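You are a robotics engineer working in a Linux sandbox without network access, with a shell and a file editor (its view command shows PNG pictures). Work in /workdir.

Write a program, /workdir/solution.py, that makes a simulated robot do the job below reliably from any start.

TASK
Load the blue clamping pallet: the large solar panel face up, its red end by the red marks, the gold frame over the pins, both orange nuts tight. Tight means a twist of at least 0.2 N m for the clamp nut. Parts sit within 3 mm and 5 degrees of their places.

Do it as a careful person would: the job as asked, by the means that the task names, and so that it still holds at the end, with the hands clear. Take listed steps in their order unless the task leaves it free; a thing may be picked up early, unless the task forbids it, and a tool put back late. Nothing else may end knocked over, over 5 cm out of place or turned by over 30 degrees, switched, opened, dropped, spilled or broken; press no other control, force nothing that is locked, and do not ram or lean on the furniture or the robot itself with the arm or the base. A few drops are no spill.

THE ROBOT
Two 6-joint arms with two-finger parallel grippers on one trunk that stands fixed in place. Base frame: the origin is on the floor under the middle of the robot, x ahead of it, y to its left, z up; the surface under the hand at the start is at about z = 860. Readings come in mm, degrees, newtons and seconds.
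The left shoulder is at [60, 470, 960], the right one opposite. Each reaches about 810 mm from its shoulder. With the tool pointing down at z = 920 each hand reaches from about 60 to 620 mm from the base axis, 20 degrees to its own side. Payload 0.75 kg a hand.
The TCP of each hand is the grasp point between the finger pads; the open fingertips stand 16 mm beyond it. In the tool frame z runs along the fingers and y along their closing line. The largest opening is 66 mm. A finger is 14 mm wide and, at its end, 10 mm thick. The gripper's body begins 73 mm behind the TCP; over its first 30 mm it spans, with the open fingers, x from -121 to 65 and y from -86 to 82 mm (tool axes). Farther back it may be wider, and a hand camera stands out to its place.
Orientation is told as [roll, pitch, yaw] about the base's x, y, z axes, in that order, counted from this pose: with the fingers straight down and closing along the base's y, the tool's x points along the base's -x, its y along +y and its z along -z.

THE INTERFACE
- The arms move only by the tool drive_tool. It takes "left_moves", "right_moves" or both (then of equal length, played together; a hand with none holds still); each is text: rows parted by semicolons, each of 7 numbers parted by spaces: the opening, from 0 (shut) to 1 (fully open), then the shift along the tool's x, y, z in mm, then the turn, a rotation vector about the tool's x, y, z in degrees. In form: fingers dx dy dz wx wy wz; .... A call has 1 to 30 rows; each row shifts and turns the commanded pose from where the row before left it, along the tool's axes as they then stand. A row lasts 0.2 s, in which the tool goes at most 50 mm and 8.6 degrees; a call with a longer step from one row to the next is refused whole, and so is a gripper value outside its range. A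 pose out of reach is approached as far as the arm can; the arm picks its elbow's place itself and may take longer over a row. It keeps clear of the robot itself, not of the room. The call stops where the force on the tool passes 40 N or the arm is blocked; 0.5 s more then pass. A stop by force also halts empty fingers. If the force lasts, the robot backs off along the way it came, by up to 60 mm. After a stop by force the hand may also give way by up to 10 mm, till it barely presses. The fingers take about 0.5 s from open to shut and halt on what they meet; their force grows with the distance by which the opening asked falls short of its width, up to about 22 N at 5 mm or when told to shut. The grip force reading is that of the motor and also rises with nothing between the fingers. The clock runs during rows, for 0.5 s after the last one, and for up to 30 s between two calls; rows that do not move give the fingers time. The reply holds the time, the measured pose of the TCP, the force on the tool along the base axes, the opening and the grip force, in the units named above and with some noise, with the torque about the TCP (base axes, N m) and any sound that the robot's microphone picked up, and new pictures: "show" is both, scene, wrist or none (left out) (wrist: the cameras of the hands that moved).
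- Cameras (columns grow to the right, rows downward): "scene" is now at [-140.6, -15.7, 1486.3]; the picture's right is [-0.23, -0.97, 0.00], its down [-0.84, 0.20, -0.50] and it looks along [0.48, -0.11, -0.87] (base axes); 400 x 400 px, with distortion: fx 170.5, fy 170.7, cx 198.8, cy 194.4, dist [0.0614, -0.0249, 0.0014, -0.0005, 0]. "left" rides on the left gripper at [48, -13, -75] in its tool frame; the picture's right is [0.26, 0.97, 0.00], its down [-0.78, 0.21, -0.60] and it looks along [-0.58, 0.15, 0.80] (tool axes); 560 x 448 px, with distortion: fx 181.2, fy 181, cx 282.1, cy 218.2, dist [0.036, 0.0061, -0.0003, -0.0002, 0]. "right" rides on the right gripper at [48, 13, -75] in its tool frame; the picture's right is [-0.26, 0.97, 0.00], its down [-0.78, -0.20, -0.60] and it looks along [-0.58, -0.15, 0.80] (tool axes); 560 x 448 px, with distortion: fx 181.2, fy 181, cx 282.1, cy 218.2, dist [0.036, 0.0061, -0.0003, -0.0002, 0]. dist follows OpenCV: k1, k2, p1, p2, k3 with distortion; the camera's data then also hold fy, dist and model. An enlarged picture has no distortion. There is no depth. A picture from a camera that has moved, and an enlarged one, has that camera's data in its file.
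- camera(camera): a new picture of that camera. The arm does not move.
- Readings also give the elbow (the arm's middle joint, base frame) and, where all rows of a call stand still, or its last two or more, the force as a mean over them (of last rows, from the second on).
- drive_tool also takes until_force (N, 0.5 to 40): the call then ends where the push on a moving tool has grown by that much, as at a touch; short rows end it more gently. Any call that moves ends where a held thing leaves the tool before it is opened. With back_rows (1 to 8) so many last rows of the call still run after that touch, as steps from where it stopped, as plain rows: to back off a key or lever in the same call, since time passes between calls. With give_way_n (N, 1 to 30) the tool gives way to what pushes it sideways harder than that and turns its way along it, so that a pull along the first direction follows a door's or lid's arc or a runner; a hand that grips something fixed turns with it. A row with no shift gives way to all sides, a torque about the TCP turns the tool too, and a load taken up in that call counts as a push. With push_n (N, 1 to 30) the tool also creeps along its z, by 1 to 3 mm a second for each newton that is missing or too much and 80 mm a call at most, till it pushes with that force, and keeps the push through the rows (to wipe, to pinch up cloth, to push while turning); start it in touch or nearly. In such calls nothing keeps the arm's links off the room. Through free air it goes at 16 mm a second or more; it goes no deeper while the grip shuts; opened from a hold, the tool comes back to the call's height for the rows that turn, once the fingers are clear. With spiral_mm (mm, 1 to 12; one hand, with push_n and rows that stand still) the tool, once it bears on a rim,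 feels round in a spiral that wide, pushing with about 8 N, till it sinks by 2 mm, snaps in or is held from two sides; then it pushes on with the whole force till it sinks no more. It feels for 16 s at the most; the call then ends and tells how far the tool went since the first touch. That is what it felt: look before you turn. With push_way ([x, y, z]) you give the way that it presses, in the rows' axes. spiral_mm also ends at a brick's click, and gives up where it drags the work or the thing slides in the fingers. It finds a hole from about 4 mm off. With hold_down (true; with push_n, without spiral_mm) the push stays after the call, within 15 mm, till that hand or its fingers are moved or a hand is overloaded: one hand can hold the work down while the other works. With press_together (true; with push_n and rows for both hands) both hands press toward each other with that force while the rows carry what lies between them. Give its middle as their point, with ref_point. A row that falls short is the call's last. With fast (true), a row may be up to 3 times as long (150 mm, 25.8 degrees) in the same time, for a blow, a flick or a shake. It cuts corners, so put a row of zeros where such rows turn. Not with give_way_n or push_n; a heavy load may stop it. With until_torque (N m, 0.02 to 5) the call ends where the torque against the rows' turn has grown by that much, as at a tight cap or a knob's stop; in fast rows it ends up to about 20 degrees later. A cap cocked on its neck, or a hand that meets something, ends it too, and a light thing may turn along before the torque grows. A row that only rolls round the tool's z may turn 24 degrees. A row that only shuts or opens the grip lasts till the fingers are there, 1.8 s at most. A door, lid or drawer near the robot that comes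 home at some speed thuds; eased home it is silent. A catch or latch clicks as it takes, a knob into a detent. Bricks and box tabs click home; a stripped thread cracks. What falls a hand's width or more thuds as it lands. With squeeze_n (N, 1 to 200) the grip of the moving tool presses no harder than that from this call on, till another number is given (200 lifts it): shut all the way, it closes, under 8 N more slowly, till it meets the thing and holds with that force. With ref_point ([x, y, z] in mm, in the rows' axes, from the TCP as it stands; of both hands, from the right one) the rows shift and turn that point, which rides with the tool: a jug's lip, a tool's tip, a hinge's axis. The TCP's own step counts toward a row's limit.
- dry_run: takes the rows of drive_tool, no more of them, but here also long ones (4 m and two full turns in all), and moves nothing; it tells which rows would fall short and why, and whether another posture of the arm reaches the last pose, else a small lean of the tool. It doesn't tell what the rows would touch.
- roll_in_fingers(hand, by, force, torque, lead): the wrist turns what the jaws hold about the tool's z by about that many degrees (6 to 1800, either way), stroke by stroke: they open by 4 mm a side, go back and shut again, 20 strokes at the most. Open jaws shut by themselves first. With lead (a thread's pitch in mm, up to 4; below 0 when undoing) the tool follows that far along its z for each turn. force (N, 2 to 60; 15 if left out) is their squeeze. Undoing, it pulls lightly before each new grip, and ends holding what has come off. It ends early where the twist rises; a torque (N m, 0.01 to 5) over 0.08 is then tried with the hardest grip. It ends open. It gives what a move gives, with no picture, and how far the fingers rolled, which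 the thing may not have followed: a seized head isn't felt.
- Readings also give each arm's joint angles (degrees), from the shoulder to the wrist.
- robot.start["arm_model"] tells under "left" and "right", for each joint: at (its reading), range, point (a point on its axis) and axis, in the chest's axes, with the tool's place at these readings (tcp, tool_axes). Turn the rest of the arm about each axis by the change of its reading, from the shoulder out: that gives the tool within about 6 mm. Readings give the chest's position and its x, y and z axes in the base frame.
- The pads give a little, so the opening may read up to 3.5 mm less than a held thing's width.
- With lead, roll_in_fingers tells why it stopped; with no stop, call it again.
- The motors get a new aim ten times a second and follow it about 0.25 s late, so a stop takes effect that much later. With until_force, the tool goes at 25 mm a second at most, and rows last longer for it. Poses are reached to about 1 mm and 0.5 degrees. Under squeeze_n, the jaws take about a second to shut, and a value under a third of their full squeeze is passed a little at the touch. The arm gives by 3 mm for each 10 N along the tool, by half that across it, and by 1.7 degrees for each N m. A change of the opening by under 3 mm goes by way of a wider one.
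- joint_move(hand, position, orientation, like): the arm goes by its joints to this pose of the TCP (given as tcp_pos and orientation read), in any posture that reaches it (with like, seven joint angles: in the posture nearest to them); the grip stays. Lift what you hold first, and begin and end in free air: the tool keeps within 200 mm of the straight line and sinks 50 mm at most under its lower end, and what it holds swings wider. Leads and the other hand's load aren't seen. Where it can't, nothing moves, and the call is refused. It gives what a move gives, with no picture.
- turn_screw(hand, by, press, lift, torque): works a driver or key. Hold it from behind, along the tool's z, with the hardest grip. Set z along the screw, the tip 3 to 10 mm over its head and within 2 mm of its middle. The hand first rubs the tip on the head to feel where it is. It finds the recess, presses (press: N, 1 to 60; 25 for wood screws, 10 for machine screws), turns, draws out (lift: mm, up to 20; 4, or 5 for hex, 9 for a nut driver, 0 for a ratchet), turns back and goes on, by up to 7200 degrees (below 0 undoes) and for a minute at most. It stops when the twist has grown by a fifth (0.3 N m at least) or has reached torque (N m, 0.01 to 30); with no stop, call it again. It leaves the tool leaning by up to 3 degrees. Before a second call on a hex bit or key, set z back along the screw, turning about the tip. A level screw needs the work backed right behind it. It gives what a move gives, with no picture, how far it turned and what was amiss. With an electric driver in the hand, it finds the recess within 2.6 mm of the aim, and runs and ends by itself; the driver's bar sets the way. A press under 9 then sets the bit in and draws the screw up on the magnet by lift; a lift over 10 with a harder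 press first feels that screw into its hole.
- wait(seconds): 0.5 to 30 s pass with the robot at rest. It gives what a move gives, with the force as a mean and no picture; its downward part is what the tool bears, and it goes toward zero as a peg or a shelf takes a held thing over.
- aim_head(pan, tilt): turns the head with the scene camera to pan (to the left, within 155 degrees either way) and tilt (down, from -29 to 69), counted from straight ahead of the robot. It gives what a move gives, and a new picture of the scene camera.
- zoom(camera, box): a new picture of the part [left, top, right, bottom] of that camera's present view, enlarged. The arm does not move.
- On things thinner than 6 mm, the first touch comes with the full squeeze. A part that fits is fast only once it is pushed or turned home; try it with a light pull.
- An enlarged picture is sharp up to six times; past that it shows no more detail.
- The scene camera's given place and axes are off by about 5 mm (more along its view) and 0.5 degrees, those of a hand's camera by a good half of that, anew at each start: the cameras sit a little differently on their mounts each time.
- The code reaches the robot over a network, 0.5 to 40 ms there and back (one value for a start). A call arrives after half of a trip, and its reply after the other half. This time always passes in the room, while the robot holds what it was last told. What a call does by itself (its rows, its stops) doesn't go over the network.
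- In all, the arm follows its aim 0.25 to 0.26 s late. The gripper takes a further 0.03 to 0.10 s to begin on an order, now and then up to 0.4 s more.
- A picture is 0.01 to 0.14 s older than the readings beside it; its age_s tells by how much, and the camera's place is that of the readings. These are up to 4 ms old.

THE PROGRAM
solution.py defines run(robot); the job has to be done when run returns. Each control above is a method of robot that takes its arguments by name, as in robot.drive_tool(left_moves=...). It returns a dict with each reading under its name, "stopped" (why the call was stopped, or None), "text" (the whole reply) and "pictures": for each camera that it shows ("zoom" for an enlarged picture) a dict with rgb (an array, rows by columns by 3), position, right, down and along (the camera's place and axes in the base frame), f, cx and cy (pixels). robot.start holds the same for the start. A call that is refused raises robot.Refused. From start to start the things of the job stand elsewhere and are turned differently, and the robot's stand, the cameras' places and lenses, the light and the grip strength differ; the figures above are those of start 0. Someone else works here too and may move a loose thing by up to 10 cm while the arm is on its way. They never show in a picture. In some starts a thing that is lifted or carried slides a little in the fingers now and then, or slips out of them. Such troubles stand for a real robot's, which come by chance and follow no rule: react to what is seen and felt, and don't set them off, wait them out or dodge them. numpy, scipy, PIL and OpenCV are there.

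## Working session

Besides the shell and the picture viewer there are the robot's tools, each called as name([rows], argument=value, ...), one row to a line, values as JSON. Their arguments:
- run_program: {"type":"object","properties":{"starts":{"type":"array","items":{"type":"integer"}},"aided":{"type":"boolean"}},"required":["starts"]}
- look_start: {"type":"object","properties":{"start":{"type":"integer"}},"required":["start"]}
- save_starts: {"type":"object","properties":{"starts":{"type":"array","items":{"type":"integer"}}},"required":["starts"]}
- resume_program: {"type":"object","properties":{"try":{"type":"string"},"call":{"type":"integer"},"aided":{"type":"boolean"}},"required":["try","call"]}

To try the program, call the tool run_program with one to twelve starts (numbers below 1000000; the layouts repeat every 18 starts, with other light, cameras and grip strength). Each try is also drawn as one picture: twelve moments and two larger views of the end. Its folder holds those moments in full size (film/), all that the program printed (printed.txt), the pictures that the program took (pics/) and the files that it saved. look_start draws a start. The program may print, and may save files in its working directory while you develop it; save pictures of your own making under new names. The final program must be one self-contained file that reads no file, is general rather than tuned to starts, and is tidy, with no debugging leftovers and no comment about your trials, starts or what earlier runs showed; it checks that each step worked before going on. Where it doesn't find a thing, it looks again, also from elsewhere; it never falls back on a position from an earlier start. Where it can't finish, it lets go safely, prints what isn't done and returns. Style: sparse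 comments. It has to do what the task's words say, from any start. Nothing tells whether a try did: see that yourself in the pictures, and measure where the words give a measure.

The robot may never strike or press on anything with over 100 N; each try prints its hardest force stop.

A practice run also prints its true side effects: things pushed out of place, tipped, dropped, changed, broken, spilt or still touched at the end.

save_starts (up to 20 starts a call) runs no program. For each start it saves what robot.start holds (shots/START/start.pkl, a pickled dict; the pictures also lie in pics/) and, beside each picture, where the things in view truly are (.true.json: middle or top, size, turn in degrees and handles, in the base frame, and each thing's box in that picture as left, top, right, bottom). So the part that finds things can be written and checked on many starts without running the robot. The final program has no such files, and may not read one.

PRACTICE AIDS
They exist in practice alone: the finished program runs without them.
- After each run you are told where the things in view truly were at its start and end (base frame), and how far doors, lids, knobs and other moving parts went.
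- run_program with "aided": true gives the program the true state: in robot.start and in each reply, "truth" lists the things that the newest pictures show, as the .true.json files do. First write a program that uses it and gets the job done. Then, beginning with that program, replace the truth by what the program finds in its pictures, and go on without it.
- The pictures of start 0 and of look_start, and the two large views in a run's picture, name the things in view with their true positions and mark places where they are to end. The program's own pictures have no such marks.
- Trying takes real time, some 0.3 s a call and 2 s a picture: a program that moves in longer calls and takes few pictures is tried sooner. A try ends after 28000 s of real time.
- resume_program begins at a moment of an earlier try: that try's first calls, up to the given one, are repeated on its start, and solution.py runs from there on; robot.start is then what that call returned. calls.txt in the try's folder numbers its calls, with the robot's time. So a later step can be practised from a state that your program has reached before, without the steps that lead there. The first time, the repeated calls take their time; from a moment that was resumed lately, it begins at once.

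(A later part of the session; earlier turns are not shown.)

```bash
cd /workdir && cat src/a_geom.py src/b_vision.py
```

```text
"""Load the clamping pallet: solar panel, clamp frame, two nuts."""
import copy
import itertools

import cv2
import numpy as np
from scipy.spatial.transform import Rotation

TABLE = 860.0
TIP = 16.0
OPENING = 66.0
SIDE = {"left": 1, "right": -1}
DOWN = np.diag([-1.0, 1.0, -1.0])


class Trouble(Exception):
    pass


# ---------------------------------------------------------------- geometry

def turn(vec):
    return Rotation.from_rotvec(vec, degrees=True).as_matrix()


def rotvec(R):
    return Rotation.from_matrix(R[:3, :3]).as_rotvec(degrees=True)


def pose(p=(0, 0, 0), R=None):
    T = np.eye(4)
    T[:3, 3] = p
    if R is not None:
        T[:3, :3] = R
    return T


def flat(x, y, z, yaw=0.0):
    return pose((x, y, z), turn((0, 0, yaw)))


def flats(places):
    """Poses on the table from an array of (x, y, yaw)."""
    T = np.tile(flat(0, 0, TABLE), places.shape[:-1] + (1, 1))
    cos, sin = np.cos(np.radians(places[..., 2])), np.sin(np.radians(places[..., 2]))
    T[..., 0, 0], T[..., 0, 1], T[..., 1, 0], T[..., 1, 1], T[..., :2, 3] = cos, -sin, sin, cos, places[..., :2]
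    return T


def place_of(T):
    return np.r_[T[:2, 3], yaw_of(T)]


def twist(v):
    return pose(v[:3], turn(v[3:]))


def untwist(T):
    return np.r_[T[:3, 3], rotvec(T)]


def inv(T):
    return pose(-T[:3, :3].T @ T[:3, 3], T[:3, :3].T)


def carry(T, points):
    return np.asarray(points, float) @ T[:3, :3].T + T[:3, 3]


def carry_all(poses, points):
    return points @ np.swapaxes(poses[..., :3, :3], -1, -2) + poses[..., None, :3, 3]


def shifted(T, by):
    return pose(T[:3, 3] + by, T[:3, :3])


def yaw_of(T):
    return np.degrees(np.arctan2(T[1, 0], T[0, 0]))


def tilt_of(T):
    return np.degrees(np.arccos(np.clip(T[2, 2], -1, 1)))


def wrap(angle):
    return (angle + 180) % 360 - 180


def excess(value, limit):
    return np.maximum(value - limit, 0)


def unit(v):
    return v / np.maximum(np.linalg.norm(v, axis=-1, keepdims=True), 1e-9)


def corners(box):
    return np.array(list(itertools.product(box[0:2], box[2:4], box[4:6])), float)


# ---------------------------------------------------------------- shapes of the parts

BLUE, CELLS, RED, GOLD, ORANGE, COPPER, DARK, GREY, OTHER, UNSURE = range(10)
# For each colour, a mix of red, green and blue that rises where that colour begins.
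TONES = np.array([(-1, 0, 1), (-1, 0, 1), (1, -1, 0), (0.5, 0.5, -1), (1, -1, 0), (0, 1, -1), (-0.3, -0.4, -0.3), (-0.3, -0.4, -0.3)])


class Shape:
    """Coloured boxes (x0, x1, y0, y1, z0, z1, colour), with z = 0 at the part's underside."""

    def __init__(self, boxes, colours, level):
        self.boxes = np.array(boxes, float)
        self.colours = colours
        self.level = level
        self.solids = [corners(b) for b in self.boxes]
        self.corners = np.vstack(self.solids)
        points, ways = [], []
        for box in self.boxes[self.boxes[:, 6] != UNSURE]:
            c = corners(box)
            for a, b in itertools.combinations(c, 2):
                length = np.linalg.norm(b - a)
                if np.count_nonzero(b - a) == 1 and length > 4:
                    steps = np.linspace(1.2, length - 1.2, int(length / 1.5))
                    points += [a + (b - a) * s / length for s in steps]
                    ways += [(b - a) / length] * len(steps)
        self.points, self.ways = np.array(points), np.array(ways)

    def face_along(self, eye, rays):
        """The colour that each ray meets first; plus a half on a side wall."""
        rays = np.where(np.abs(rays) < 1e-9, 1e-9, rays)[:, None]
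        eye = np.atleast_2d(eye)[:, None]
        a, b = (self.boxes[:, 0:6:2] - eye) / rays, (self.boxes[:, 1:6:2] - eye) / rays
        slabs = np.minimum(a, b)
        enter = np.where(slabs.max(2) > np.maximum(a, b).min(2), np.inf, slabs.max(2))
        first = enter.argmin(1)
        wall = slabs[np.arange(len(first)), first].argmax(1) < 2
        return np.where(np.isfinite(enter.min(1)), self.boxes[first, 6] + 0.5 * wall, OTHER)

    def outline(self, eye):
        """Edge points of the top faces seen from the eye, each with its direction into a known colour, and that colour."""
        rays = self.points - eye
        across = unit(np.cross(unit(rays), self.ways))
        seen = [self.face_along(eye, rays + across * s) for s in (-1.0, -0.004, 0.004, 1.0)]
        keep = (seen[0] == seen[1]) & (seen[2] == seen[3]) & (seen[1] != seen[2])
        keep &= (np.maximum(seen[1], seen[2]) < UNSURE) & np.isin(np.minimum(seen[1], seen[2]), self.colours)
        inward = np.where((seen[1] < seen[2])[:, None], -across, across)
        return self.points[keep], self.ways[keep], inward[keep], np.minimum(seen[1], seen[2])[keep].astype(int)

    def plan(self, points):
        eyes = np.c_[points, np.full(len(points), 100.0)]
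        return self.face_along(eyes, np.tile([0, 0, -1.0], (len(points), 1))).astype(int)


class Disc:
    """An upright knurled cylinder with a bore."""

    colours = (ORANGE,)

    def __init__(self, radius, foot, height):
        self.radius, self.foot, self.level = radius, foot, height
        self.boxes = np.array([(-radius, radius, -radius, radius, 0, height, ORANGE)])
        a = np.radians(np.arange(0, 360, 2.5))
        self.ring = np.c_[np.cos(a), np.sin(a), 0 * a]
        self.corners = np.vstack([self.ring[::9] * radius + (0, 0, z) for z in (0, height)])
        self.solids = [self.corners]

    def outline(self, eye):
        near = self.ring @ eye > self.radius
        points = self.ring * self.radius + np.outer(np.where(near, self.foot, self.level), (0, 0, 1))
        ways = np.cross((0, 0, 1), self.ring)
        across = unit(np.cross(points - eye, ways))
        inward = across * np.sign((across * ((0, 0, self.level / 2) - points)).sum(1))[:, None]
        return points, ways, inward, np.full(len(points), ORANGE)

    def plan(self, points):
        return np.where(np.linalg.norm(points, axis=1) < self.radius + 1, ORANGE, OTHER)


def mirrored(box, x=True, y=True):
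    return [(*sorted((box[0] * i, box[1] * i)), *sorted((box[2] * j, box[3] * j)), *box[4:])
            for i in ((1, -1) if x else (1,)) for j in ((1, -1) if y else (1,))]


STUD_X, STUD_TOP, PAD_TOP, COLLAR_TOP = 61.4, 36.0, 18.0, 20.0
KEY = (48.2, 18.0)
PALLET_BOXES = (
    [(-77.85, 77.85, -42.3, 42.3, 0, 10, BLUE), (-33.95, 33.95, -16.95, 16.95, 10, 18, OTHER), (44.5, 52, 14, 22, 10, 28, UNSURE)]
    + mirrored((-52.4, -29.9, 30.95, 40.8, 10, 10.1, RED), x=False)
    + mirrored((40.9, 44.1, -29, 29, 10, 19, OTHER), y=False) + mirrored((26.1, 44.1, 25.9, 29, 10, 19, OTHER))
    + mirrored((40.4, 44.6, -29.5, 29.5, 18, 21, UNSURE), y=False) + mirrored((25.6, 44.6, 25.4, 29.5, 18, 21, UNSURE))
    + mirrored((53, 70, -8.5, 8.5, 10, 21, UNSURE), y=False) + mirrored((57.5, 65.5, -4, 4, 20, 37, UNSURE), y=False))
PANEL_COVER = [(-43, 43, -28, 28, 17, 23, UNSURE)]
FRAME_COVER = [(-75.5, 75.5, -29.5, 29.5, 20, 30, UNSURE)]
NUT_COVER = mirrored((48, 75, -13.5, 13.5, 29, 48, UNSURE), y=False)
PALLET = Shape(PALLET_BOXES, (BLUE, RED), 10)
PALLET_WITH_PANEL = Shape(PALLET_BOXES + PANEL_COVER, (BLUE, RED), 10)
PALLET_WITH_FRAME = Shape(PALLET_BOXES + FRAME_COVER + NUT_COVER, (BLUE, RED), 10)
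FRAME_BOXES = mirrored((39.67, 73.85, -27.8, 27.8, 0, 8, GOLD), y=False) + mirrored((-39.67, 39.67, 20.17, 27.8, 0, 8, GOLD), x=False)
FRAME = Shape(FRAME_BOXES, (GOLD,), 8)
PANEL = Shape([(-39.9, 39.9, -24.9, 24.9, 0, 3, OTHER), (-31.2, 31.2, -22.15, 22.15, 3, 3.01, CELLS), (-39.9, -32.3, -24.9, 24.9, 3, 3.01, RED)]
              + mirrored((33.75, 38.65, -9.1, 9.1, 3, 3.02, COPPER), y=False), (CELLS, RED, COPPER), 3)
RIBS = mirrored((-70, 70, 22, 28, 4, 14, UNSURE), x=False)
BOARD = Shape([(-74.8, 74.8, -49.8, 49.8, 0, 4, GREY)], (GREY,), 4)
NUT = Disc(12.75, 4.0, 14.0)

# One finger, from its tip: along the tool's x, outward from its inner face, along the tool's z.
FINGER_TIP = np.array([(8.3, 0, 0), (-1.9, 0, 0), (8.3, 1.4, 0), (-10.9, 2.5, -30), (14.4, 2.5, -30), (14.4, 14.5, -30)])
FINGER_HULLS = [np.vstack([FINGER_TIP, [(-17, 4, -47), (18, 4, -44), (18, 20, -44), (-17, 20, -47)]]),
                np.array([(x, y, z) for y in (3, 23) for x, z in ((18, -41), (25, -45), (29, -52), (26, -64), (-22, -64), (-17, -45))]),
                corners((-22, 24, 3, 24, -80, -62))]


# ---------------------------------------------------------------- pictures

def camera_pose(pic):
    axes = np.c_[pic["right"], pic["down"], pic["along"]]
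    return pose(pic["position"], Rotation.from_matrix(axes).as_matrix())


class View:
    """A picture with its colour masks; `at` is the camera's pose in the frame that things are sought in."""

    def __init__(self, pic, at):
        self.pic, self.at = pic, at
        self.rgb = pic["rgb"].astype(np.float32)
        few = self.rgb[::4, ::4].reshape(-1, 3)
        grey = few[(few.max(1) < 1.45 * few.min(1)) & (few.max(1) < 245) & (few.min(1) > 50)]
        if len(grey) > 200:
            self.rgb /= np.median(grey / grey.mean(1, keepdims=True), 0)
        r, g, b = np.log(cv2.GaussianBlur(self.rgb, (0, 0), 0.7) + 12).transpose(2, 0, 1)
        u, v = r - g, g - b
        light = self.rgb.max(2) / np.percentile(few.max(1), 90)
        self.masks = {BLUE: (u + v < -0.42) & (v < -0.1), CELLS: (u + v < -0.22) & (v < -0.13), RED: (u > 0.4) & (v < 0.3 * u),
                      GOLD: (u < 0.36) & (v > 0.5), ORANGE: (u > 0.3) & (v > 0.28),
                      COPPER: (u < 0.45) & (u + v > 0.28) & (v > 0.16), DARK: light < 0.4,
                      GREY: (light > 0.22) & (light < 0.6) & (np.abs(u) < 0.15) & (np.abs(v) < 0.15)}
        self.hidden = np.zeros(light.shape, np.uint8)

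    def project(self, points):
        return project(self.pic, carry(inv(self.at), points))

    def without(self, solids):
        """The same view with these convex solids masked."""
        view = copy.copy(self)
        view.hidden = self.hidden.copy()
        for points in solids:
            hull = cv2.convexHull(np.round(np.clip(self.project(points), -5000, 5000)).astype(np.int32))
            cv2.fillConvexPoly(view.hidden, hull, 1)
            cv2.polylines(view.hidden, [hull], True, 1, 2 * int(1.5 + self.pic["f"] / 200))
        return view

    def sample(self, image, uv, outside=0.0):
        uv = uv.astype(np.float32)
        return cv2.remap(np.asarray(image, np.float32), uv[..., 0], uv[..., 1], cv2.INTER_LINEAR,
                         borderMode=cv2.BORDER_CONSTANT, borderValue=outside)

    def colour_at(self, points):
        uv = self.project(points)[None]
        seen = self.sample(self.hidden, uv, 1.0)[0] == 0
        return self.sample(self.rgb, uv)[0][seen]

    def edges(self, uv, inward, colours, reach):
        """How far along `inward` the colour begins, to a fraction of a pixel; nan where no edge shows."""
        steps = np.arange(-reach - 3, reach + 3.1, 0.5)
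        line = uv[:, None] + inward[:, None] * steps[:, None]
        tone = np.einsum("nkc,nc->nk", self.sample(self.rgb, line), TONES[colours])
        tone[self.sample(self.hidden, line, 1.0) > 0] = np.nan
        rise = np.nan_to_num(tone[:, 9:-3] - tone[:, 3:-9] + 0 * (tone[:, 12:] + tone[:, :-12]))
        least = np.zeros(len(uv))
        for colour in set(colours):
            own = colours == colour
            rise[own] *= self.sample(self.masks[colour], line[own, 10:-2]) > 0.5
            least[own] = max(15.0, 0.4 * np.percentile(rise[own].max(1), 70))
        peak = (rise * (1 - 0.4 * np.abs(steps[6:-6]) / reach)).argmax(1)
        rows = np.arange(len(uv))[:, None]
        near = peak[:, None] + np.arange(1, 11)
        slope = np.nan_to_num(tone[rows, near + 1] - tone[rows, near])
        slope = np.maximum(slope - 0.25 * slope.max(1, keepdims=True), 0)
        offset = (slope * (steps[near] + 0.25)).sum(1) / (slope.sum(1) + 1e-9)
        return np.where(rise[rows[:, 0], peak] > least, offset, np.nan)


def project(pic, points):
    xy = points[..., :2] / np.maximum(points[..., 2:], 1.0)
    if pic.get("dist") is not None:
        r2 = np.minimum((xy ** 2).sum(-1, keepdims=True), 4.0)
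        xy = xy * (1 + pic["dist"][0] * r2 + pic["dist"][1] * r2 ** 2)
    return xy * (pic["f"], pic.get("fy", pic["f"])) + (pic["cx"], pic["cy"])


def match_edges(view, shape, T, reach):
    points, ways, inward, colours = shape.outline(carry(inv(T), view.at[:3, 3]))
    uv = view.project(carry(T, points))
    normal = unit(view.project(carry(T, points + 0.2 * ways)) - uv)[:, ::-1] * (1, -1)
    normal *= np.sign(((view.project(carry(T, points + 0.2 * inward)) - uv) * normal).sum(1))[:, None]
    seen = view.sample(view.hidden, uv[:, None] + normal[:, None] * [[-3], [3]], 1.0).max(1) == 0
    if not seen.any():
        return points[seen], uv[seen], normal[seen], np.zeros(0)
    points, uv, normal = points[seen], uv[seen], normal[seen]
    offset = view.edges(uv, normal, colours[seen], reach)
    return points, uv + normal * offset[:, None], normal, offset


class Fit:
    """The pose of a shape whose outline lies best on the pictures' edges."""

    def __init__(self, views, shape, guess, doubt=(15, 15, 15, 6, 6, 8), reaches=(20, 12, 6, 3, 3)):
        T, stiffness = guess, np.diag(1 / np.square(doubt, dtype=float))
        self.T, self.count, self.share, self.spread = guess, 0, 0.0, np.array(doubt, float)
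        for reach in reaches:
            matches = [(view, *match_edges(view, shape, T, reach)[:3]) for view in views]

            def misses(at):
                return np.concatenate([((v.project(carry(at, p)) - uv) * n).sum(1) for v, p, uv, n in matches])

            if np.isfinite(misses(T)).sum() < 12:
                return
            for width in (1.0, 0.6, 0.35, 0.25):
                miss = misses(T)
                found = np.isfinite(miss)
                slope = np.stack([(misses(T @ twist(0.01 * e)) - miss)[found] / 0.01 for e in np.eye(6)], 1)
                weight = 1 / (1 + (miss[found] / max(0.6, reach * width * 0.6)) ** 2) ** 2 / max(2.0, reach ** 2 / 4)
                normal = slope.T @ (slope * weight[:, None]) + stiffness
                pull = slope.T @ (weight * miss[found]) + stiffness @ untwist(inv(guess) @ T)
                T = T @ twist(-np.linalg.solve(normal, pull))
        good = np.abs(np.nan_to_num(misses(T), nan=99.0)) < max(1.2, views[0].pic["f"] / 250)
        self.T, self.count, self.share = T, int(good.sum()), float(good.mean())
        self.spread = np.sqrt(np.diag(np.linalg.inv(normal)))


def search(views, shape, area, level, yaws=range(0, 360, 5), count=1, cell=2.0):
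    """Best places (score, pose) of a shape lying at `level` within area (x0, x1, y0, y1), by its colours."""
    half = int((np.linalg.norm(shape.corners[:, :2], axis=1).max() + 10) / cell)
    xs, ys = (np.arange(area[k] - half * cell, area[k + 1] + half * cell + 1, cell) for k in (0, 2))
    ground = np.stack(np.meshgrid(xs, ys, [level + shape.level], indexing="ij"), -1)[:, :, 0]
    seen, maps = 0, dict.fromkeys(shape.colours, 0)
    for view in views:
        uv = view.project(ground)
        clear = 1 - view.sample(view.hidden, uv, 1.0)
        seen = seen + clear
        for colour in maps:
            maps[colour] = maps[colour] + clear * view.sample(view.masks[colour], uv)
    grid = np.stack(np.meshgrid(*[np.arange(-half, half + 1) * cell] * 2, indexing="ij"), -1)
    plan = shape.plan(grid.reshape(-1, 2)).reshape(grid.shape[:2])
    best = np.full((len(xs) - 2 * half, len(ys) - 2 * half), -9.0)
    best_yaw = np.zeros_like(best)
    layers = []
    for colour, weight in zip(shape.colours, np.array([1.0, 0.4, 0.15]) / sum([1.0, 0.4, 0.15][:len(maps)])):
        body = (plan == colour).astype(np.float32)
        rim = cv2.dilate(body, np.ones((9, 9))) * (1 - cv2.dilate(body, np.ones((3, 3)))) * (plan != UNSURE)
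        has = maps[colour] / np.maximum(seen, 1)
        body, rim = body * weight / body.sum(), rim * weight / min(body.sum(), 1.4 * rim.sum())
        layers += [(has, 1.3 * body - rim), (np.minimum(seen, 1), -0.3 * body)]
    for yaw in yaws:
        spin = cv2.getRotationMatrix2D((half, half), float(yaw), 1.0)
        score = sum(cv2.matchTemplate(np.float32(image), cv2.warpAffine(np.float32(kernel), spin, kernel.shape), cv2.TM_CCORR)
                    for image, kernel in layers)
        best_yaw[score > best] = yaw
        best = np.maximum(best, score)
    places = []
    for _ in range(count):
        i, j = np.unravel_index(best.argmax(), best.shape)
        places.append((best[i, j], flat(xs[i + half], ys[j + half], level, best_yaw[i, j])))
        gap = int(max(shape.corners[:, 1].max(), 20) / cell)
        best[max(0, i - gap):i + gap + 1, max(0, j - gap):j + gap + 1] = -9
    return places


def finger_points(points, side, width):
    return (points + (0, width / 2, TIP - 0.8)) * (1, side, 1)


class FingerTips:
    """The outlines of both fingertips as the hand's own camera sees them, in the tool frame."""

    def __init__(self, width):
        rows = []
        for side in (1, -1):
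            c = finger_points(FINGER_TIP, side, width)
            for a, b, first, last, n in ((0, 1, 0.15, 0.85, 24), (1, 3, 0.05, 0.8, 30), (2, 5, 0.05, 0.8, 30)):
                rows += [(c[a] + (c[b] - c[a]) * s, unit(c[b] - c[a]), c.mean(0)) for s in np.linspace(first, last, n)]
        self.points, self.ways, self.middles = np.array(rows).transpose(1, 0, 2)

    def outline(self, eye):
        across = unit(np.cross(self.points - eye, self.ways))
        inward = across * np.sign((across * (self.middles - self.points)).sum(1))[:, None]
        return self.points, self.ways, inward, np.full(len(inward), DARK)


def nominal_mount(hand):
    along = unit(np.array([-0.5772, 0.1535 * SIDE[hand], 0.802]))
    right = unit(np.cross(along, (0, 0, 1)))
    return pose((48, -12.75 * SIDE[hand], -75), np.c_[right, np.cross(along, right), along])
```

```bash
cd /workdir && cat src/c_arm.py src/dev_note.py src/z_log.py
```

```text
# ---------------------------------------------------------------- the arms

UPPER_ARM, FOREARM, HAND = np.hypot(60, 300), 300.0, 200.0
FLANGE = np.array([[0, 0, 1.0], [0, 1, 0], [-1, 0, 0]])
EASY_STRETCH, FULL_STRETCH = 578.0, 597.0
SAG, CLEAR = 4.0, TABLE + 56


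def shoulder(hand):
    return np.array([60.0, 470 * SIDE[hand], 960])


def forward(hand, q):
    upper = turn((0, 0, q[0])) @ turn((0, q[1], 0))
    fore = upper @ turn((0, q[2], 0))
    last = fore @ Rotation.from_euler("XYX", q[3:], degrees=True).as_matrix()
    return pose(shoulder(hand) + upper @ (60, 0, 300) + fore @ (FOREARM, 0, 0) + last @ (HAND, 0, 0), last @ FLANGE)


def wrist_place(hand, T):
    return T[..., :3, 3] - HAND * T[..., :3, 2] - shoulder(hand)


def joints_for(hand, T):
    x, y, z = wrist_place(hand, T)
    d = min(np.linalg.norm((x, y, z)), UPPER_ARM + FOREARM - 3)
    rise = np.arctan2(z, np.hypot(x, y))
    upper = rise + np.arccos((UPPER_ARM ** 2 + d ** 2 - FOREARM ** 2) / (2 * UPPER_ARM * d))
    fore = rise - np.arccos((FOREARM ** 2 + d ** 2 - UPPER_ARM ** 2) / (2 * FOREARM * d))
    swing, lift, pitch = np.degrees([np.arctan2(y, x), np.arctan2(300, 60) - upper, -fore])
    wrist = (turn((0, 0, swing)) @ turn((0, pitch, 0))).T @ T[:3, :3] @ FLANGE.T
    return np.r_[swing, lift, pitch - lift, Rotation.from_matrix(wrist).as_euler("XYX", degrees=True)]


def heading(hand, T):
    """The tool's yaw as (direction of the arm, twist of the wrist against it)."""
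    wrist = wrist_place(hand, T)
    swing = np.degrees(np.arctan2(wrist[..., 1], wrist[..., 0]))
    yaw = np.degrees(np.arctan2(-T[..., 1, 0] - T[..., 0, 1], T[..., 1, 1] - T[..., 0, 0]))
    return swing, wrap(yaw - swing)


def overreach(hand, T):
    """How far tool poses lie beyond the arm's easy range; below zero within it."""
    wrist = wrist_place(hand, T)
    backward = -(unit(wrist[..., :2]) * T[..., :2, 2]).sum(-1)
    return np.max([np.linalg.norm(wrist, axis=-1) - EASY_STRETCH, 2 * (np.abs(heading(hand, T)[1]) - 160), 200 * (backward - 0.42)], 0)


def within_reach(hand, T):
    wrist = wrist_place(hand, T)
    over = excess(np.linalg.norm(wrist[:2]), np.sqrt(FULL_STRETCH ** 2 - wrist[2] ** 2))
    return shifted(T, np.r_[-over * unit(wrist[:2]), 0])


def upright(x, y, z, yaw):
    return pose((x, y, z), turn((0, 0, yaw)) @ DOWN)


def raised(T, by):
    return shifted(T, (0, 0, by))


class Arm:
    """One arm. `at` is where the tool really is; `aim` is the commanded pose, in the motors' own reckoning."""

    def __init__(self, robot, hand):
        self.robot, self.hand = robot, hand
        self.offsets = np.zeros(6)
        self.doubt = np.diag(np.square([0.3, 1.0, 1.0, 2.0, 2.0, 0.3]))
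        self.mount = nominal_mount(hand)
        self.opening = 1.0
        self.held = self.held_at = None
        self.parked = self.levelled = False
        self.read(robot.start)
        self.aim = forward(hand, self.joints)

    def read(self, reply):
        s = -SIDE[self.hand]
        self.joints = np.array(reply[self.hand + "_joint angles"])[[0, 1, 3, 4, 5, 6]] * (s, 1, 1, s, 1, s) - (0, 0, 90, 0, 0, 0)
        self.at = forward(self.hand, self.joints + self.offsets)
        self.width = reply[self.hand + "_width"]
        self.force = np.array(reply[self.hand + "_ft_force"])
        self.reply = reply
        return reply

    def learn(self, T, level):
        """Correct the joint readings by a thing seen at T that is known to lie flat at this level."""
        seen = inv(self.at) @ T

        def miss(offsets):
            M = forward(self.hand, self.joints + offsets) @ seen
            return np.array([M[2, 3] - level, np.degrees(M[0, 2]), np.degrees(M[1, 2])])

        slope = np.stack([(miss(self.offsets + 0.01 * e) - miss(self.offsets)) / 0.01 for e in np.eye(6)], 1)
        self.doubt += np.eye(6) * 0.03 ** 2
        trust = np.linalg.inv(slope @ self.doubt @ slope.T + np.diag(np.square([0.6, 0.4, 0.4])))
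        if miss(self.offsets) @ trust @ miss(self.offsets) < 60:
            gain = self.doubt @ slope.T @ trust
            self.offsets = self.offsets - gain @ miss(self.offsets)
            self.doubt = self.doubt - gain @ slope @ self.doubt
            self.levelled = True
            self.read(self.reply)
        return self.at @ seen

    def as_read(self, T):
        return forward(self.hand, joints_for(self.hand, within_reach(self.hand, T)) - self.offsets)

    def send(self, aims, **options):
        """Command these poses one after the other. Tells why the robot stopped, if it did."""
        self.parked = False
        for k in range(0, len(aims), 30):
            rows = []
            for aim in aims[k:k + 30]:
                rows.append(" ".join("%.3f" % v for v in (self.opening, *untwist(inv(self.aim) @ aim))))
                self.aim = aim
            stopped = self.read(self.robot.drive_tool(**{self.hand + "_moves": ";".join(rows)}, **options))["stopped"]
            if stopped:
                note("stopped", self.hand, stopped, self.at[:3, 3], self.force)  # dev
                self.aim = forward(self.hand, self.joints)
                return stopped

    def go(self, aims):
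        stopped = self.send(aims)
        if stopped:
            raise Trouble("the %s arm was stopped: %s" % (self.hand, stopped))

    def way(self, start, end, step):
        spin = sum(heading(self.hand, end)) - sum(heading(self.hand, start))
        lean = rotvec((turn((0, 0, spin)) @ start[:3, :3]).T @ end[:3, :3])
        shift = end[:3, 3] - start[:3, 3]
        n = int(max(np.linalg.norm(shift) / step, (abs(spin) + np.linalg.norm(lean)) / min(7.5, step / 2))) + 1
        return [within_reach(self.hand, pose(start[:3, 3] + shift * t, turn((0, 0, spin * t)) @ start[:3, :3] @ turn(lean * t)))
                for t in np.arange(1, n + 1) / n]

    def move(self, *stops, step=25):
        aims = [self.aim]
        for stop in stops:
            aims += self.way(aims[-1], self.as_read(raised(stop, SAG)), step)
        self.go(aims[1:])

    def above(self, T):
        """The pose, raised till the fingers and what they hold pass over all that lies on the bench."""
        points = corners((-7, 7, -43, 43, TIP, TIP))
        if self.held:
            points = np.vstack([points, carry(self.held_at, self.held.shape.corners)])
        return raised(T, excess(CLEAR, carry(T, points)[:, 2].min()))

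    def rise(self):
        self.move(self.above(self.at), step=12)

    def hover(self, T):
        self.move(self.above(self.at), self.above(T), step=15 if self.held else 25)

    def nudge(self, target, step=10):
        """Shift the command by what the tool still lacks; friction keeps the two apart."""
        now, then = forward(self.hand, self.joints), self.as_read(target)
        aim = pose(self.aim[:3, 3] + then[:3, 3] - now[:3, 3], then[:3, :3] @ now[:3, :3].T @ self.aim[:3, :3])
        self.go(self.way(self.aim, aim, step))

    def lack(self, target):
        return np.r_[target[:3, 3] - self.at[:3, 3], rotvec(target[:3, :3] @ self.at[:3, :3].T)]

    def lower(self, target, above=0.0, feel=0.0):
        """Come down in steps to `above` the target, keeping over it. Tells whether something was touched,
        which is expected only in the last `feel` mm."""
        free = []
        for _ in range(45):
            height = -self.lack(target)[2] - above
            note("   low", self.lack(target), self.force, (self.aim[2, 3] - forward(self.hand, self.joints)[2, 3])) if LOUD else 0  # dev
            pressing = self.force[2] - (np.median(free[-4:]) if len(free) > 1 else 6.0)
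            if pressing > (5.5 if height < feel else 13):
                return True
            if height < 0.6:
                return False
            drop = float(np.clip(height / 3, 1.3, 9))
            before = self.at[2, 3]
            self.nudge(raised(target, above + height - drop))
            if before - self.at[2, 3] > 0.5 * drop:
                free.append(self.force[2])
        return True

    def lag(self):
        return self.aim[2, 3] - forward(self.hand, self.joints)[2, 3]

    def bear(self, lag):
        """Set the command so far over the tool: below zero it presses, at SAG it floats."""
        self.go([raised(self.aim, lag - self.lag())])

    def ease(self):
        """Take the load off the fingertips without lifting them."""
        self.bear(max(self.lag(), -2.0))

    def roll(self, by, step=20, **options):
        n = int(abs(by) / step) + 1
        return self.send([self.aim @ pose(R=turn((0, 0, by * k / n))) for k in range(1, n + 1)], **options)

    def fingers(self, width):
        self.opening = float(np.clip(width / OPENING, 0, 1))
        self.go([self.aim] * 3)

    def park(self):
        if not self.parked:
            self.opening = 1.0
            self.move(raised(self.at, excess(TABLE + 110, self.at[2, 3])), upright(300, 440 * SIDE[self.hand], 1080, -20 * SIDE[self.hand]))
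            self.parked = True

    def view(self, points=None):
        """The hand camera's picture with the fingers masked; with points, enlarged round them."""
        if points is None:
            pic = self.robot.camera(camera=self.hand)["pictures"][self.hand]
        else:
            whole = self.robot.start["pictures"][self.hand]
            box = box_round(whole, project(whole, carry(inv(self.at @ self.mount), points)))
            pic = self.robot.zoom(camera=self.hand, box=box)["pictures"]["zoom"]
        fingers = [carry(self.at, finger_points(hull, side, self.width)) for side in (1, -1) for hull in FINGER_HULLS]
        view = View(pic, self.at @ self.mount).without(fingers)
        VIEWS.append(dict(pic=pic, at=view.at, tool=self.at, hidden=view.hidden, w=self.width, h=self.hand, fits=[]))  # dev
        return view

    def find_camera(self):
        """Where the camera sits on the hand, from its picture of the open fingertips. Tells how well they showed."""
        pic = self.robot.zoom(camera=self.hand, box=[170, 120, 390, 295])["pictures"]["zoom"]
        view, tips = View(pic, nominal_mount(self.hand)), FingerTips(self.width)
        fit = max((Fit([view], tips, pose((x, y, 0)), (4, 4, 4, 0.2, 0.2, 0.2), (25, 12, 6, 3, 3))
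                   for x in (-8, -4, 0, 4, 8) for y in (-5, 0, 5)), key=lambda f: f.count)
        note("camera", self.hand, (inv(fit.T) @ view.at)[:3, 3], fit.share)  # dev
        return fit.share, inv(fit.T) @ view.at


def box_round(pic, uv):
    size = np.array(pic["rgb"].shape[1::-1])
    low, high = np.clip(uv.min(0), 0, size), np.clip(uv.max(0), 0, size)
    span = size * np.clip(((high - low + 12) / size).max(), 1 / 6, 1)
    corner = np.clip((low + high - span) / 2, 0, size - span)
    return [int(round(v)) for v in (*corner, *(corner + span))]
np.set_printoptions(precision=2, suppress=True, linewidth=200)
CALL = [0]
def note(*a):
    if not globals().get("REPLAY") or CALL[0] >= REPLAY[1] - 1:
        print("#%d" % CALL[0], *[round(float(x), 2) if isinstance(x, (float, np.floating)) else x for x in a])
def truth(r, name): return [t for t in r.get('truth', []) if t['name'] == name]
def brief(T): return np.r_[T[:3, 3] - (0, 0, TABLE), yaw_of(T), np.degrees(T[:2, 2])]
VIEWS = []
LOUD = False
def shape_name(shape): return [k for k, v in globals().items() if v is shape][0]

import pickle as _pk, glob as _gl
REPLAY = globals().get("REPLAY")
class _Rec:
    def __init__(s,robot):
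        s._r=robot;s.Refused=robot.Refused;s.old=[]
        if REPLAY: s.old=_pk.load(open(_gl.glob('/workdir/runs/%s*/calls.pkl'%REPLAY[0])[0],'rb'))[:REPLAY[1]+1]
        s.start=s.old[0][2] if s.old else robot.start;s.log=[('start',{},s.start)]
    def __getattr__(s,n):
        f=getattr(s._r,n)
        def g(**k):
            i=len(s.log)
            if i<len(s.old):
                assert s.old[i][0]==n,(i,n,s.old[i][0]);r=s.old[i][2]
            else: r=f(**k)
            s.log.append((n,k,r));CALL[0]=i;return r
        return g
_run=run
def run(robot):
    rec=_Rec(robot)
    try: _run(rec)
    finally:
        _pk.dump(rec.log,open('calls.pkl','wb'));_pk.dump(VIEWS,open('views.pkl','wb'))
```

```bash
cd /workdir && cat src/d_1_scene.py src/d_2_plan.py
```

```text
# ---------------------------------------------------------------- the things on the bench

BENCH_DEPTH = 275.0


def grip_pose(station, tip, flip, lean):
    """A tool pose in a part's own frame; `tip` is the height of the fingers' lowest corner."""
    R = turn((0, 0, flip)) @ turn((0, -lean, 0)) @ DOWN
    return pose((station, 0, tip + 7 * abs(np.sin(np.radians(lean)))), R) @ pose((0, 0, -TIP))


class Part:
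    """A loose thing. `T` is where it lies; `seat` is its place on the pallet, once it is there.

    A grip is `width` wide and puts the fingertips at the height `tip`, or at most `slack` higher. Grips farther from
    the middle or more leaning than `seating` allows serve only to move the thing about."""

    def __init__(self, name, shape, doubt, width=0, opening=OPENING, tip=0, slack=3, stations=(0,), flips=(0, 180), leans=(0,),
                 seating=(0, 0), seats=(), dragged=False, extra=()):
        self.name, self.shape, self.doubt, self.seats, self.dragged = name, shape, doubt, seats, dragged
        self.width, self.opening, self.tip, self.slack = width, opening, tip, slack
        self.T = self.seat = None
        self.boxes = np.array([*shape.boxes, *extra])
        self.half = np.abs(shape.corners[:, :2]).max(0)
        options = np.array(list(itertools.product(stations, flips, leans)), float)
        self.grips = np.array([grip_pose(x, tip, flip, lean) for x, flip, lean in options])
        self.costs = 25 * (options[:, 0] / self.half[0]) ** 2 + np.abs(options[:, 2]) / 3 + (options[:, 2] / 10) ** 2
        self.seating = np.flatnonzero((np.abs(options[:, ::2]) <= seating).all(1))

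    def solids(self):
        return [carry(self.T, points) for points in self.shape.solids]

    def footprint(self):
        x, y = (np.linspace(-h, h, int(h / 5) + 2) for h in self.half)
        return carry(self.T, [(i, j, 0) for i in x for j in y])[:, :2]

    def depth(self, points):
        """How far points lie under this part's upper surface."""
        local = carry(inv(self.T), points)[..., None, :]
        over = ((local[..., :2] > self.boxes[:, [0, 2]] - 1) & (local[..., :2] < self.boxes[:, [1, 3]] + 1)).all(-1)
        return np.where(over, self.boxes[:, 5] - local[..., 2], -99).max(-1)


def room(half, poses, points):
    """The gap between a rectangle at each of these poses and the nearest of the points."""
    gaps = []
    for some in np.array_split(poses, len(poses) // 500 + 1):
        local = (points - some[:, None, :2, 3]) @ some[:, :2, :2]
        gaps.append((np.abs(local) - half).max(-1).min(-1))
    return np.concatenate(gaps)


def front_edge(views):
    """The x of the bench's front edge: a step in brightness, with a slot every 40 mm behind it."""
    xs = np.arange(190.0, 720)
    ground = np.stack(np.meshgrid(xs, np.arange(-150.0, 400, 4), [TABLE], indexing="ij"), -1)[:, :, 0]
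    rows = [view.sample(view.rgb.min(2) / np.percentile(view.rgb, 80), view.project(ground), np.nan) for view in views]
    light = np.nan_to_num(np.ma.median(np.ma.masked_invalid(np.hstack(rows)), 1).filled(0))
    slot = np.minimum(np.roll(light, 8), np.roll(light, -8)) - light
    scores = [slot[k + 20:k + 221:40].sum() + 2 * (light[k + 2:k + 14].mean() - light[k - 12:k - 1].mean()) for k in range(12, 300)]
    return xs[12 + np.argmax(scores)]


class Bench:
    """What lies where, as last seen."""

    def __init__(self, robot):
        self.robot = robot
        self.pallet = Part("pallet", PALLET, (15, 15, 15, 6, 6, 8), 58.3, tip=12, stations=(-35, 35), leans=(0, 10, 20, 30, 36), dragged=True)
        self.panel = Part("panel", PANEL, (15, 15, 15, 12, 12, 8), 50, 59, slack=1, stations=(-27, -16, -8, 0, 8, 16, 27),
                          leans=(-10, 0, 10, 20, 30), seating=(27, 30), seats=[flat(0, 0, PAD_TOP)])
        self.frame = Part("frame", FRAME, (15, 15, 15, 6, 6, 8), 56, tip=1.5, stations=(-55, 0, 55), leans=(-10, 0, 10, 20, 30, 36),
                          seating=(0, 20), seats=[flat(0, 0, PAD_TOP + 3)], dragged=True)
        self.nuts = [Part("nut", NUT, (15, 15, 4, 0.2, 0.2, 0.2), 25, 38, tip=4, flips=range(0, 360, 30), leans=(0, 15, 30),
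                          seats=[flat(STUD_X, 0, STUD_TOP, 180), flat(-STUD_X, 0, STUD_TOP)]) for _ in range(2)]
        self.board = Part("board", BOARD, (15, 15, 2, 1, 1, 8), extra=RIBS)
        self.parts = [self.pallet, self.frame, self.panel, *self.nuts, self.board]
        self.front = None

    def loose(self, *but):
        return [p for p in self.parts if p.T is not None and p.seat is None and p not in but]

    def put(self, part, T):
        part.T = T
        for rider in self.parts:
            if rider.seat is not None and part is self.pallet:
                rider.T = T @ rider.seat

    def fit(self, part, views, guesses, doubt=None):
        """The best fit from these guesses, or None where the part does not show there."""
        fit = max((Fit(views, part.shape, T, doubt or part.doubt) for T in guesses), key=lambda f: f.count * f.share, default=None)
        if fit: note("  fit", part.name, len(VIEWS) - 1, fit.count, fit.share, brief(fit.T), fit.spread)  # dev
        if fit and VIEWS and views[0].pic is VIEWS[-1]["pic"]: VIEWS[-1]["fits"].append((shape_name(part.shape), fit.T, views[0].hidden))  # dev
        if fit is None or fit.count < 30 or fit.share < 0.45:
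            return None
        if part is self.frame and key_contrast(views, fit.T @ flat(0, 0, 0, 180)) > key_contrast(views, fit.T) + 25:
            fit.T = fit.T @ flat(0, 0, 0, 180)
        return fit

    def seek(self, part, views, area, levels, yaws=range(0, 360, 5), count=1):
        yaws = [0] if part in self.nuts else yaws
        places = [place for level in levels for place in search(views, part.shape, area, level, yaws, count)]
        note("  seek", part.name, [(round(float(s), 2), brief(T)[:4]) for s, T in places])  # dev
        return [T for score, T in places if score > max(0.15, 0.6 * max(score for score, _ in places))]

    def scene_views(self, pan, tilt):
        whole = self.robot.aim_head(pan=pan, tilt=tilt)["pictures"]["scene"]
        near, far = (240, 620) if self.front is None else (self.front, self.front + BENCH_DEPTH)
        views = []
        for y in (-280, 20, 320):
            uv = project(whole, carry(inv(camera_pose(whole)), corners((near, far, y - 170, y + 170, TABLE, TABLE))))
            pic = self.robot.zoom(camera="scene", box=box_round(whole, uv))["pictures"]["zoom"]
            views.append(View(pic, camera_pose(pic)))
        return views

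    def survey(self, views):
        """Find all that is not yet on the pallet. Tells what is missing."""
        if self.front is None:
            self.front = front_edge(views)
            note("front", self.front)  # dev
        missing, found = [], []
        for part in self.parts:
            area = (self.front + 0.9 * part.half[1], self.front + BENCH_DEPTH, -420, 580)
            if part.seat is None:
                others = [solid for other in found if other is not self.pallet for solid in other.solids()]
                clear = [view.without(others) for view in views]
                free = [view.without(self.pallet.solids()) for view in clear] if self.pallet in found else clear
                doubt = (15, 15, 15, 12, 12, 8) if part is self.panel else (15, 15, 1, 0.5, 0.5, 8)
                fit = self.fit(part, free, self.seek(part, free, area, [TABLE], count=3), doubt)
                if fit is None and self.pallet in found and part is not self.board:
                    fit = self.fit(part, clear, self.seek(part, clear, around(self.pallet.T, 110), [TABLE + 15, TABLE + 30], count=2))
                if fit is None:
                    missing.append(part)
                    continue
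                self.put(part, fit.T)
            found.append(part)
        return missing


def around(T, reach):
    return T[0, 3] - reach, T[0, 3] + reach, T[1, 3] - reach, T[1, 3] + reach


def key_contrast(views, T):
    """How much the spot where the frame's key hole should be differs from the gold beside it."""
    spots = np.array([(x, y, 0) for x in (-1, 0, 1) for y in (-1, 0, 1)]) + (*KEY, 8)
    pairs = [(view.colour_at(carry(T, spots)), view.colour_at(carry(T, spots - (0, 12, 0)))) for view in views]
    return max((np.linalg.norm(hole.mean(0) - gold.mean(0)) for hole, gold in pairs if len(hole) and len(gold)), default=np.nan)


# ---------------------------------------------------------------- choosing grips and moves

BARRED = 1000.0
SPARE = 12.0
BODY = np.array([(x, y * side, -73.0) for x, y in ((-121, 30), (-38, 86), (32, 86), (65, 28)) for side in (1, -1)])


def bar(over):
    return np.where(over > 0, BARRED + 10 * over, 0)


class Planner:
    """Costs come as arrays over (..., hand, grip); BARRED or more means that it cannot be done."""

    def __init__(self, bench):
        self.bench = bench

    def strain(self, tools, spare=0.0):
        """The cost of tool poses, by the arm's reach and by the room under the gripper's body."""
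        body = carry_all(tools, BODY)
        floor = TABLE + np.interp(body[..., 0] - self.bench.front, (270, 280, 310, 320), (38, 66, 66, 88))
        overs = [np.maximum(overreach(hand, tools) + spare, 2 * (floor - body[..., 2]).max(-1)) for hand in SIDE]
        return np.stack([bar(over) + 0.2 * excess(over, -25) for over in overs], -2)

    def taking(self, part):
        """The cost of gripping a part where it lies, with the things round it in the fingers' way."""
        lowest = carry(part.T, part.shape.corners)[:, 2].min() - TABLE
        tools = raised(part.T, -lowest if lowest < 2.5 else 0) @ part.grips
        across = np.linspace(part.width / 2 + 2, part.opening / 2 + 10, 6)
        tips = carry_all(tools, np.array([(x, y, TIP) for x in (-7, 0, 7) for y in (*across, *-across)]))
        others = [p for p in self.bench.parts if p.T is not None and p is not part and (p.seat is None or part is not self.bench.pallet)]
        rise = np.max([TABLE - tips[..., 2]] + [p.depth(tips) for p in others], (0, 2))
        return self.strain(tools) + bar(rise - part.slack) + 4 * np.clip(rise, -1, 3) + 4 + part.costs

    def seating(self, part, pallet=None):
        """The cost of holding a part in its seat, with the pallet where it is or at supposed poses."""
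        poses, spare = (self.bench.pallet.T, 0) if pallet is None else (pallet, SPARE)
        costs = [self.strain((poses @ seat)[..., None, :, :] @ part.grips[part.seating], spare) for seat in part.seats]
        if part in self.bench.nuts:
            return sum(cost.min(-1, keepdims=True) for cost in costs)
        return costs[0]

    def loading(self, part, pallet=None, lies=None):
        """The cost of bringing a part to its seat with one grip, over its seating grips; `lies` are supposed poses of it."""
        take = self.taking(part) if lies is None else self.strain(lies[:, None] @ part.grips, SPARE) + part.costs
        return take[..., part.seating] + self.seating(part, pallet)

    def gap(self, part, places):
        """The free room round a part at these places."""
        bench, poses = self.bench, flats(places.reshape(-1, 3))
        middle = np.abs(poses[:, 0, 3] - bench.front - BENCH_DEPTH / 2)
        gap = BENCH_DEPTH / 2 - middle - np.abs(poses[:, 0, :2]) @ part.half
        for other in bench.loose(part):
            near = np.linalg.norm(poses[:, :2, 3] - other.T[:2, 3], axis=1) < np.hypot(*part.half) + np.hypot(*other.half) + 40
            if near.any():
                gap[near] = np.minimum(gap[near], room(part.half, poses[near], other.footprint()))
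        return gap.reshape(places.shape[:-1])

    def free_places(self, part, turns, dragged):
        """Places that the part can be brought to, each with a cost for its distance and its lack of room."""
        start, front = place_of(part.T), self.bench.front
        xs, ys = np.arange(front + 25, front + BENCH_DEPTH, 10), np.arange(min(start[1], -120) - 30, 400, 10)
        goals = np.array(list(itertools.product(xs, ys, start[2] + np.array(turns))))
        margin = 14 if dragged else 22
        goals = goals[self.gap(part, goals) > margin]
        if dragged:
            least = min(margin, self.gap(part, start) - 2)
            for t in np.arange(1, 10) / 10:
                goals = goals[self.gap(part, start + (goals - start) * t) > least]
        travel = 0.03 * np.linalg.norm(goals - start, axis=1)
        return goals, travel + 0.3 * excess(40, self.gap(part, goals))

    def best_move(self, part, outlook):
        """The move of a part after which `outlook` of its pose is lowest: (cost, hand, grip, place)."""
        dragged = part.dragged and part.T[2, 3] < TABLE + 5
        goals, cost = self.free_places(part, [0] if part in self.bench.nuts else range(-105, 106, 15) if dragged else range(-180, 180, 20), dragged)
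        tools = flats(goals)[:, None] @ part.grips
        grips = self.taking(part) + self.strain(tools, SPARE / 2)
        for k, hand in enumerate(SIDE):
            spin = sum(heading(hand, tools)) - sum(heading(hand, part.T @ part.grips))
            grips[:, k] += BARRED * (dragged & (np.abs(spin - goals[:, 2:] + yaw_of(part.T)) > 90))
        able = grips.min((1, 2), initial=np.inf) < BARRED
        if not able.any():
            return np.inf, None, None, None
        goals, grips = goals[able], grips[able]
        total = grips + (cost[able] + outlook(flats(goals)))[:, None, None]
        goal, hand, grip = np.unravel_index(np.where(grips < BARRED, total, np.inf).argmin(), total.shape)
        return total[goal, hand, grip], list(SIDE)[hand], grip, goals[goal]

    def best_slide(self, part):
        """The nearest place on the bare table for a part that lies where no grip fits."""
        goals, cost = self.free_places(part, [0], False)
        if not len(goals):
            raise Trouble("there is no room for the %s" % part.name)
        reach = self.strain(flats(goals)[:, None] @ part.grips, SPARE).min((1, 2))
        return goals[(5 * cost + reach).argmin()]


def cheapest(cost):
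    return cost.min((-2, -1))
```

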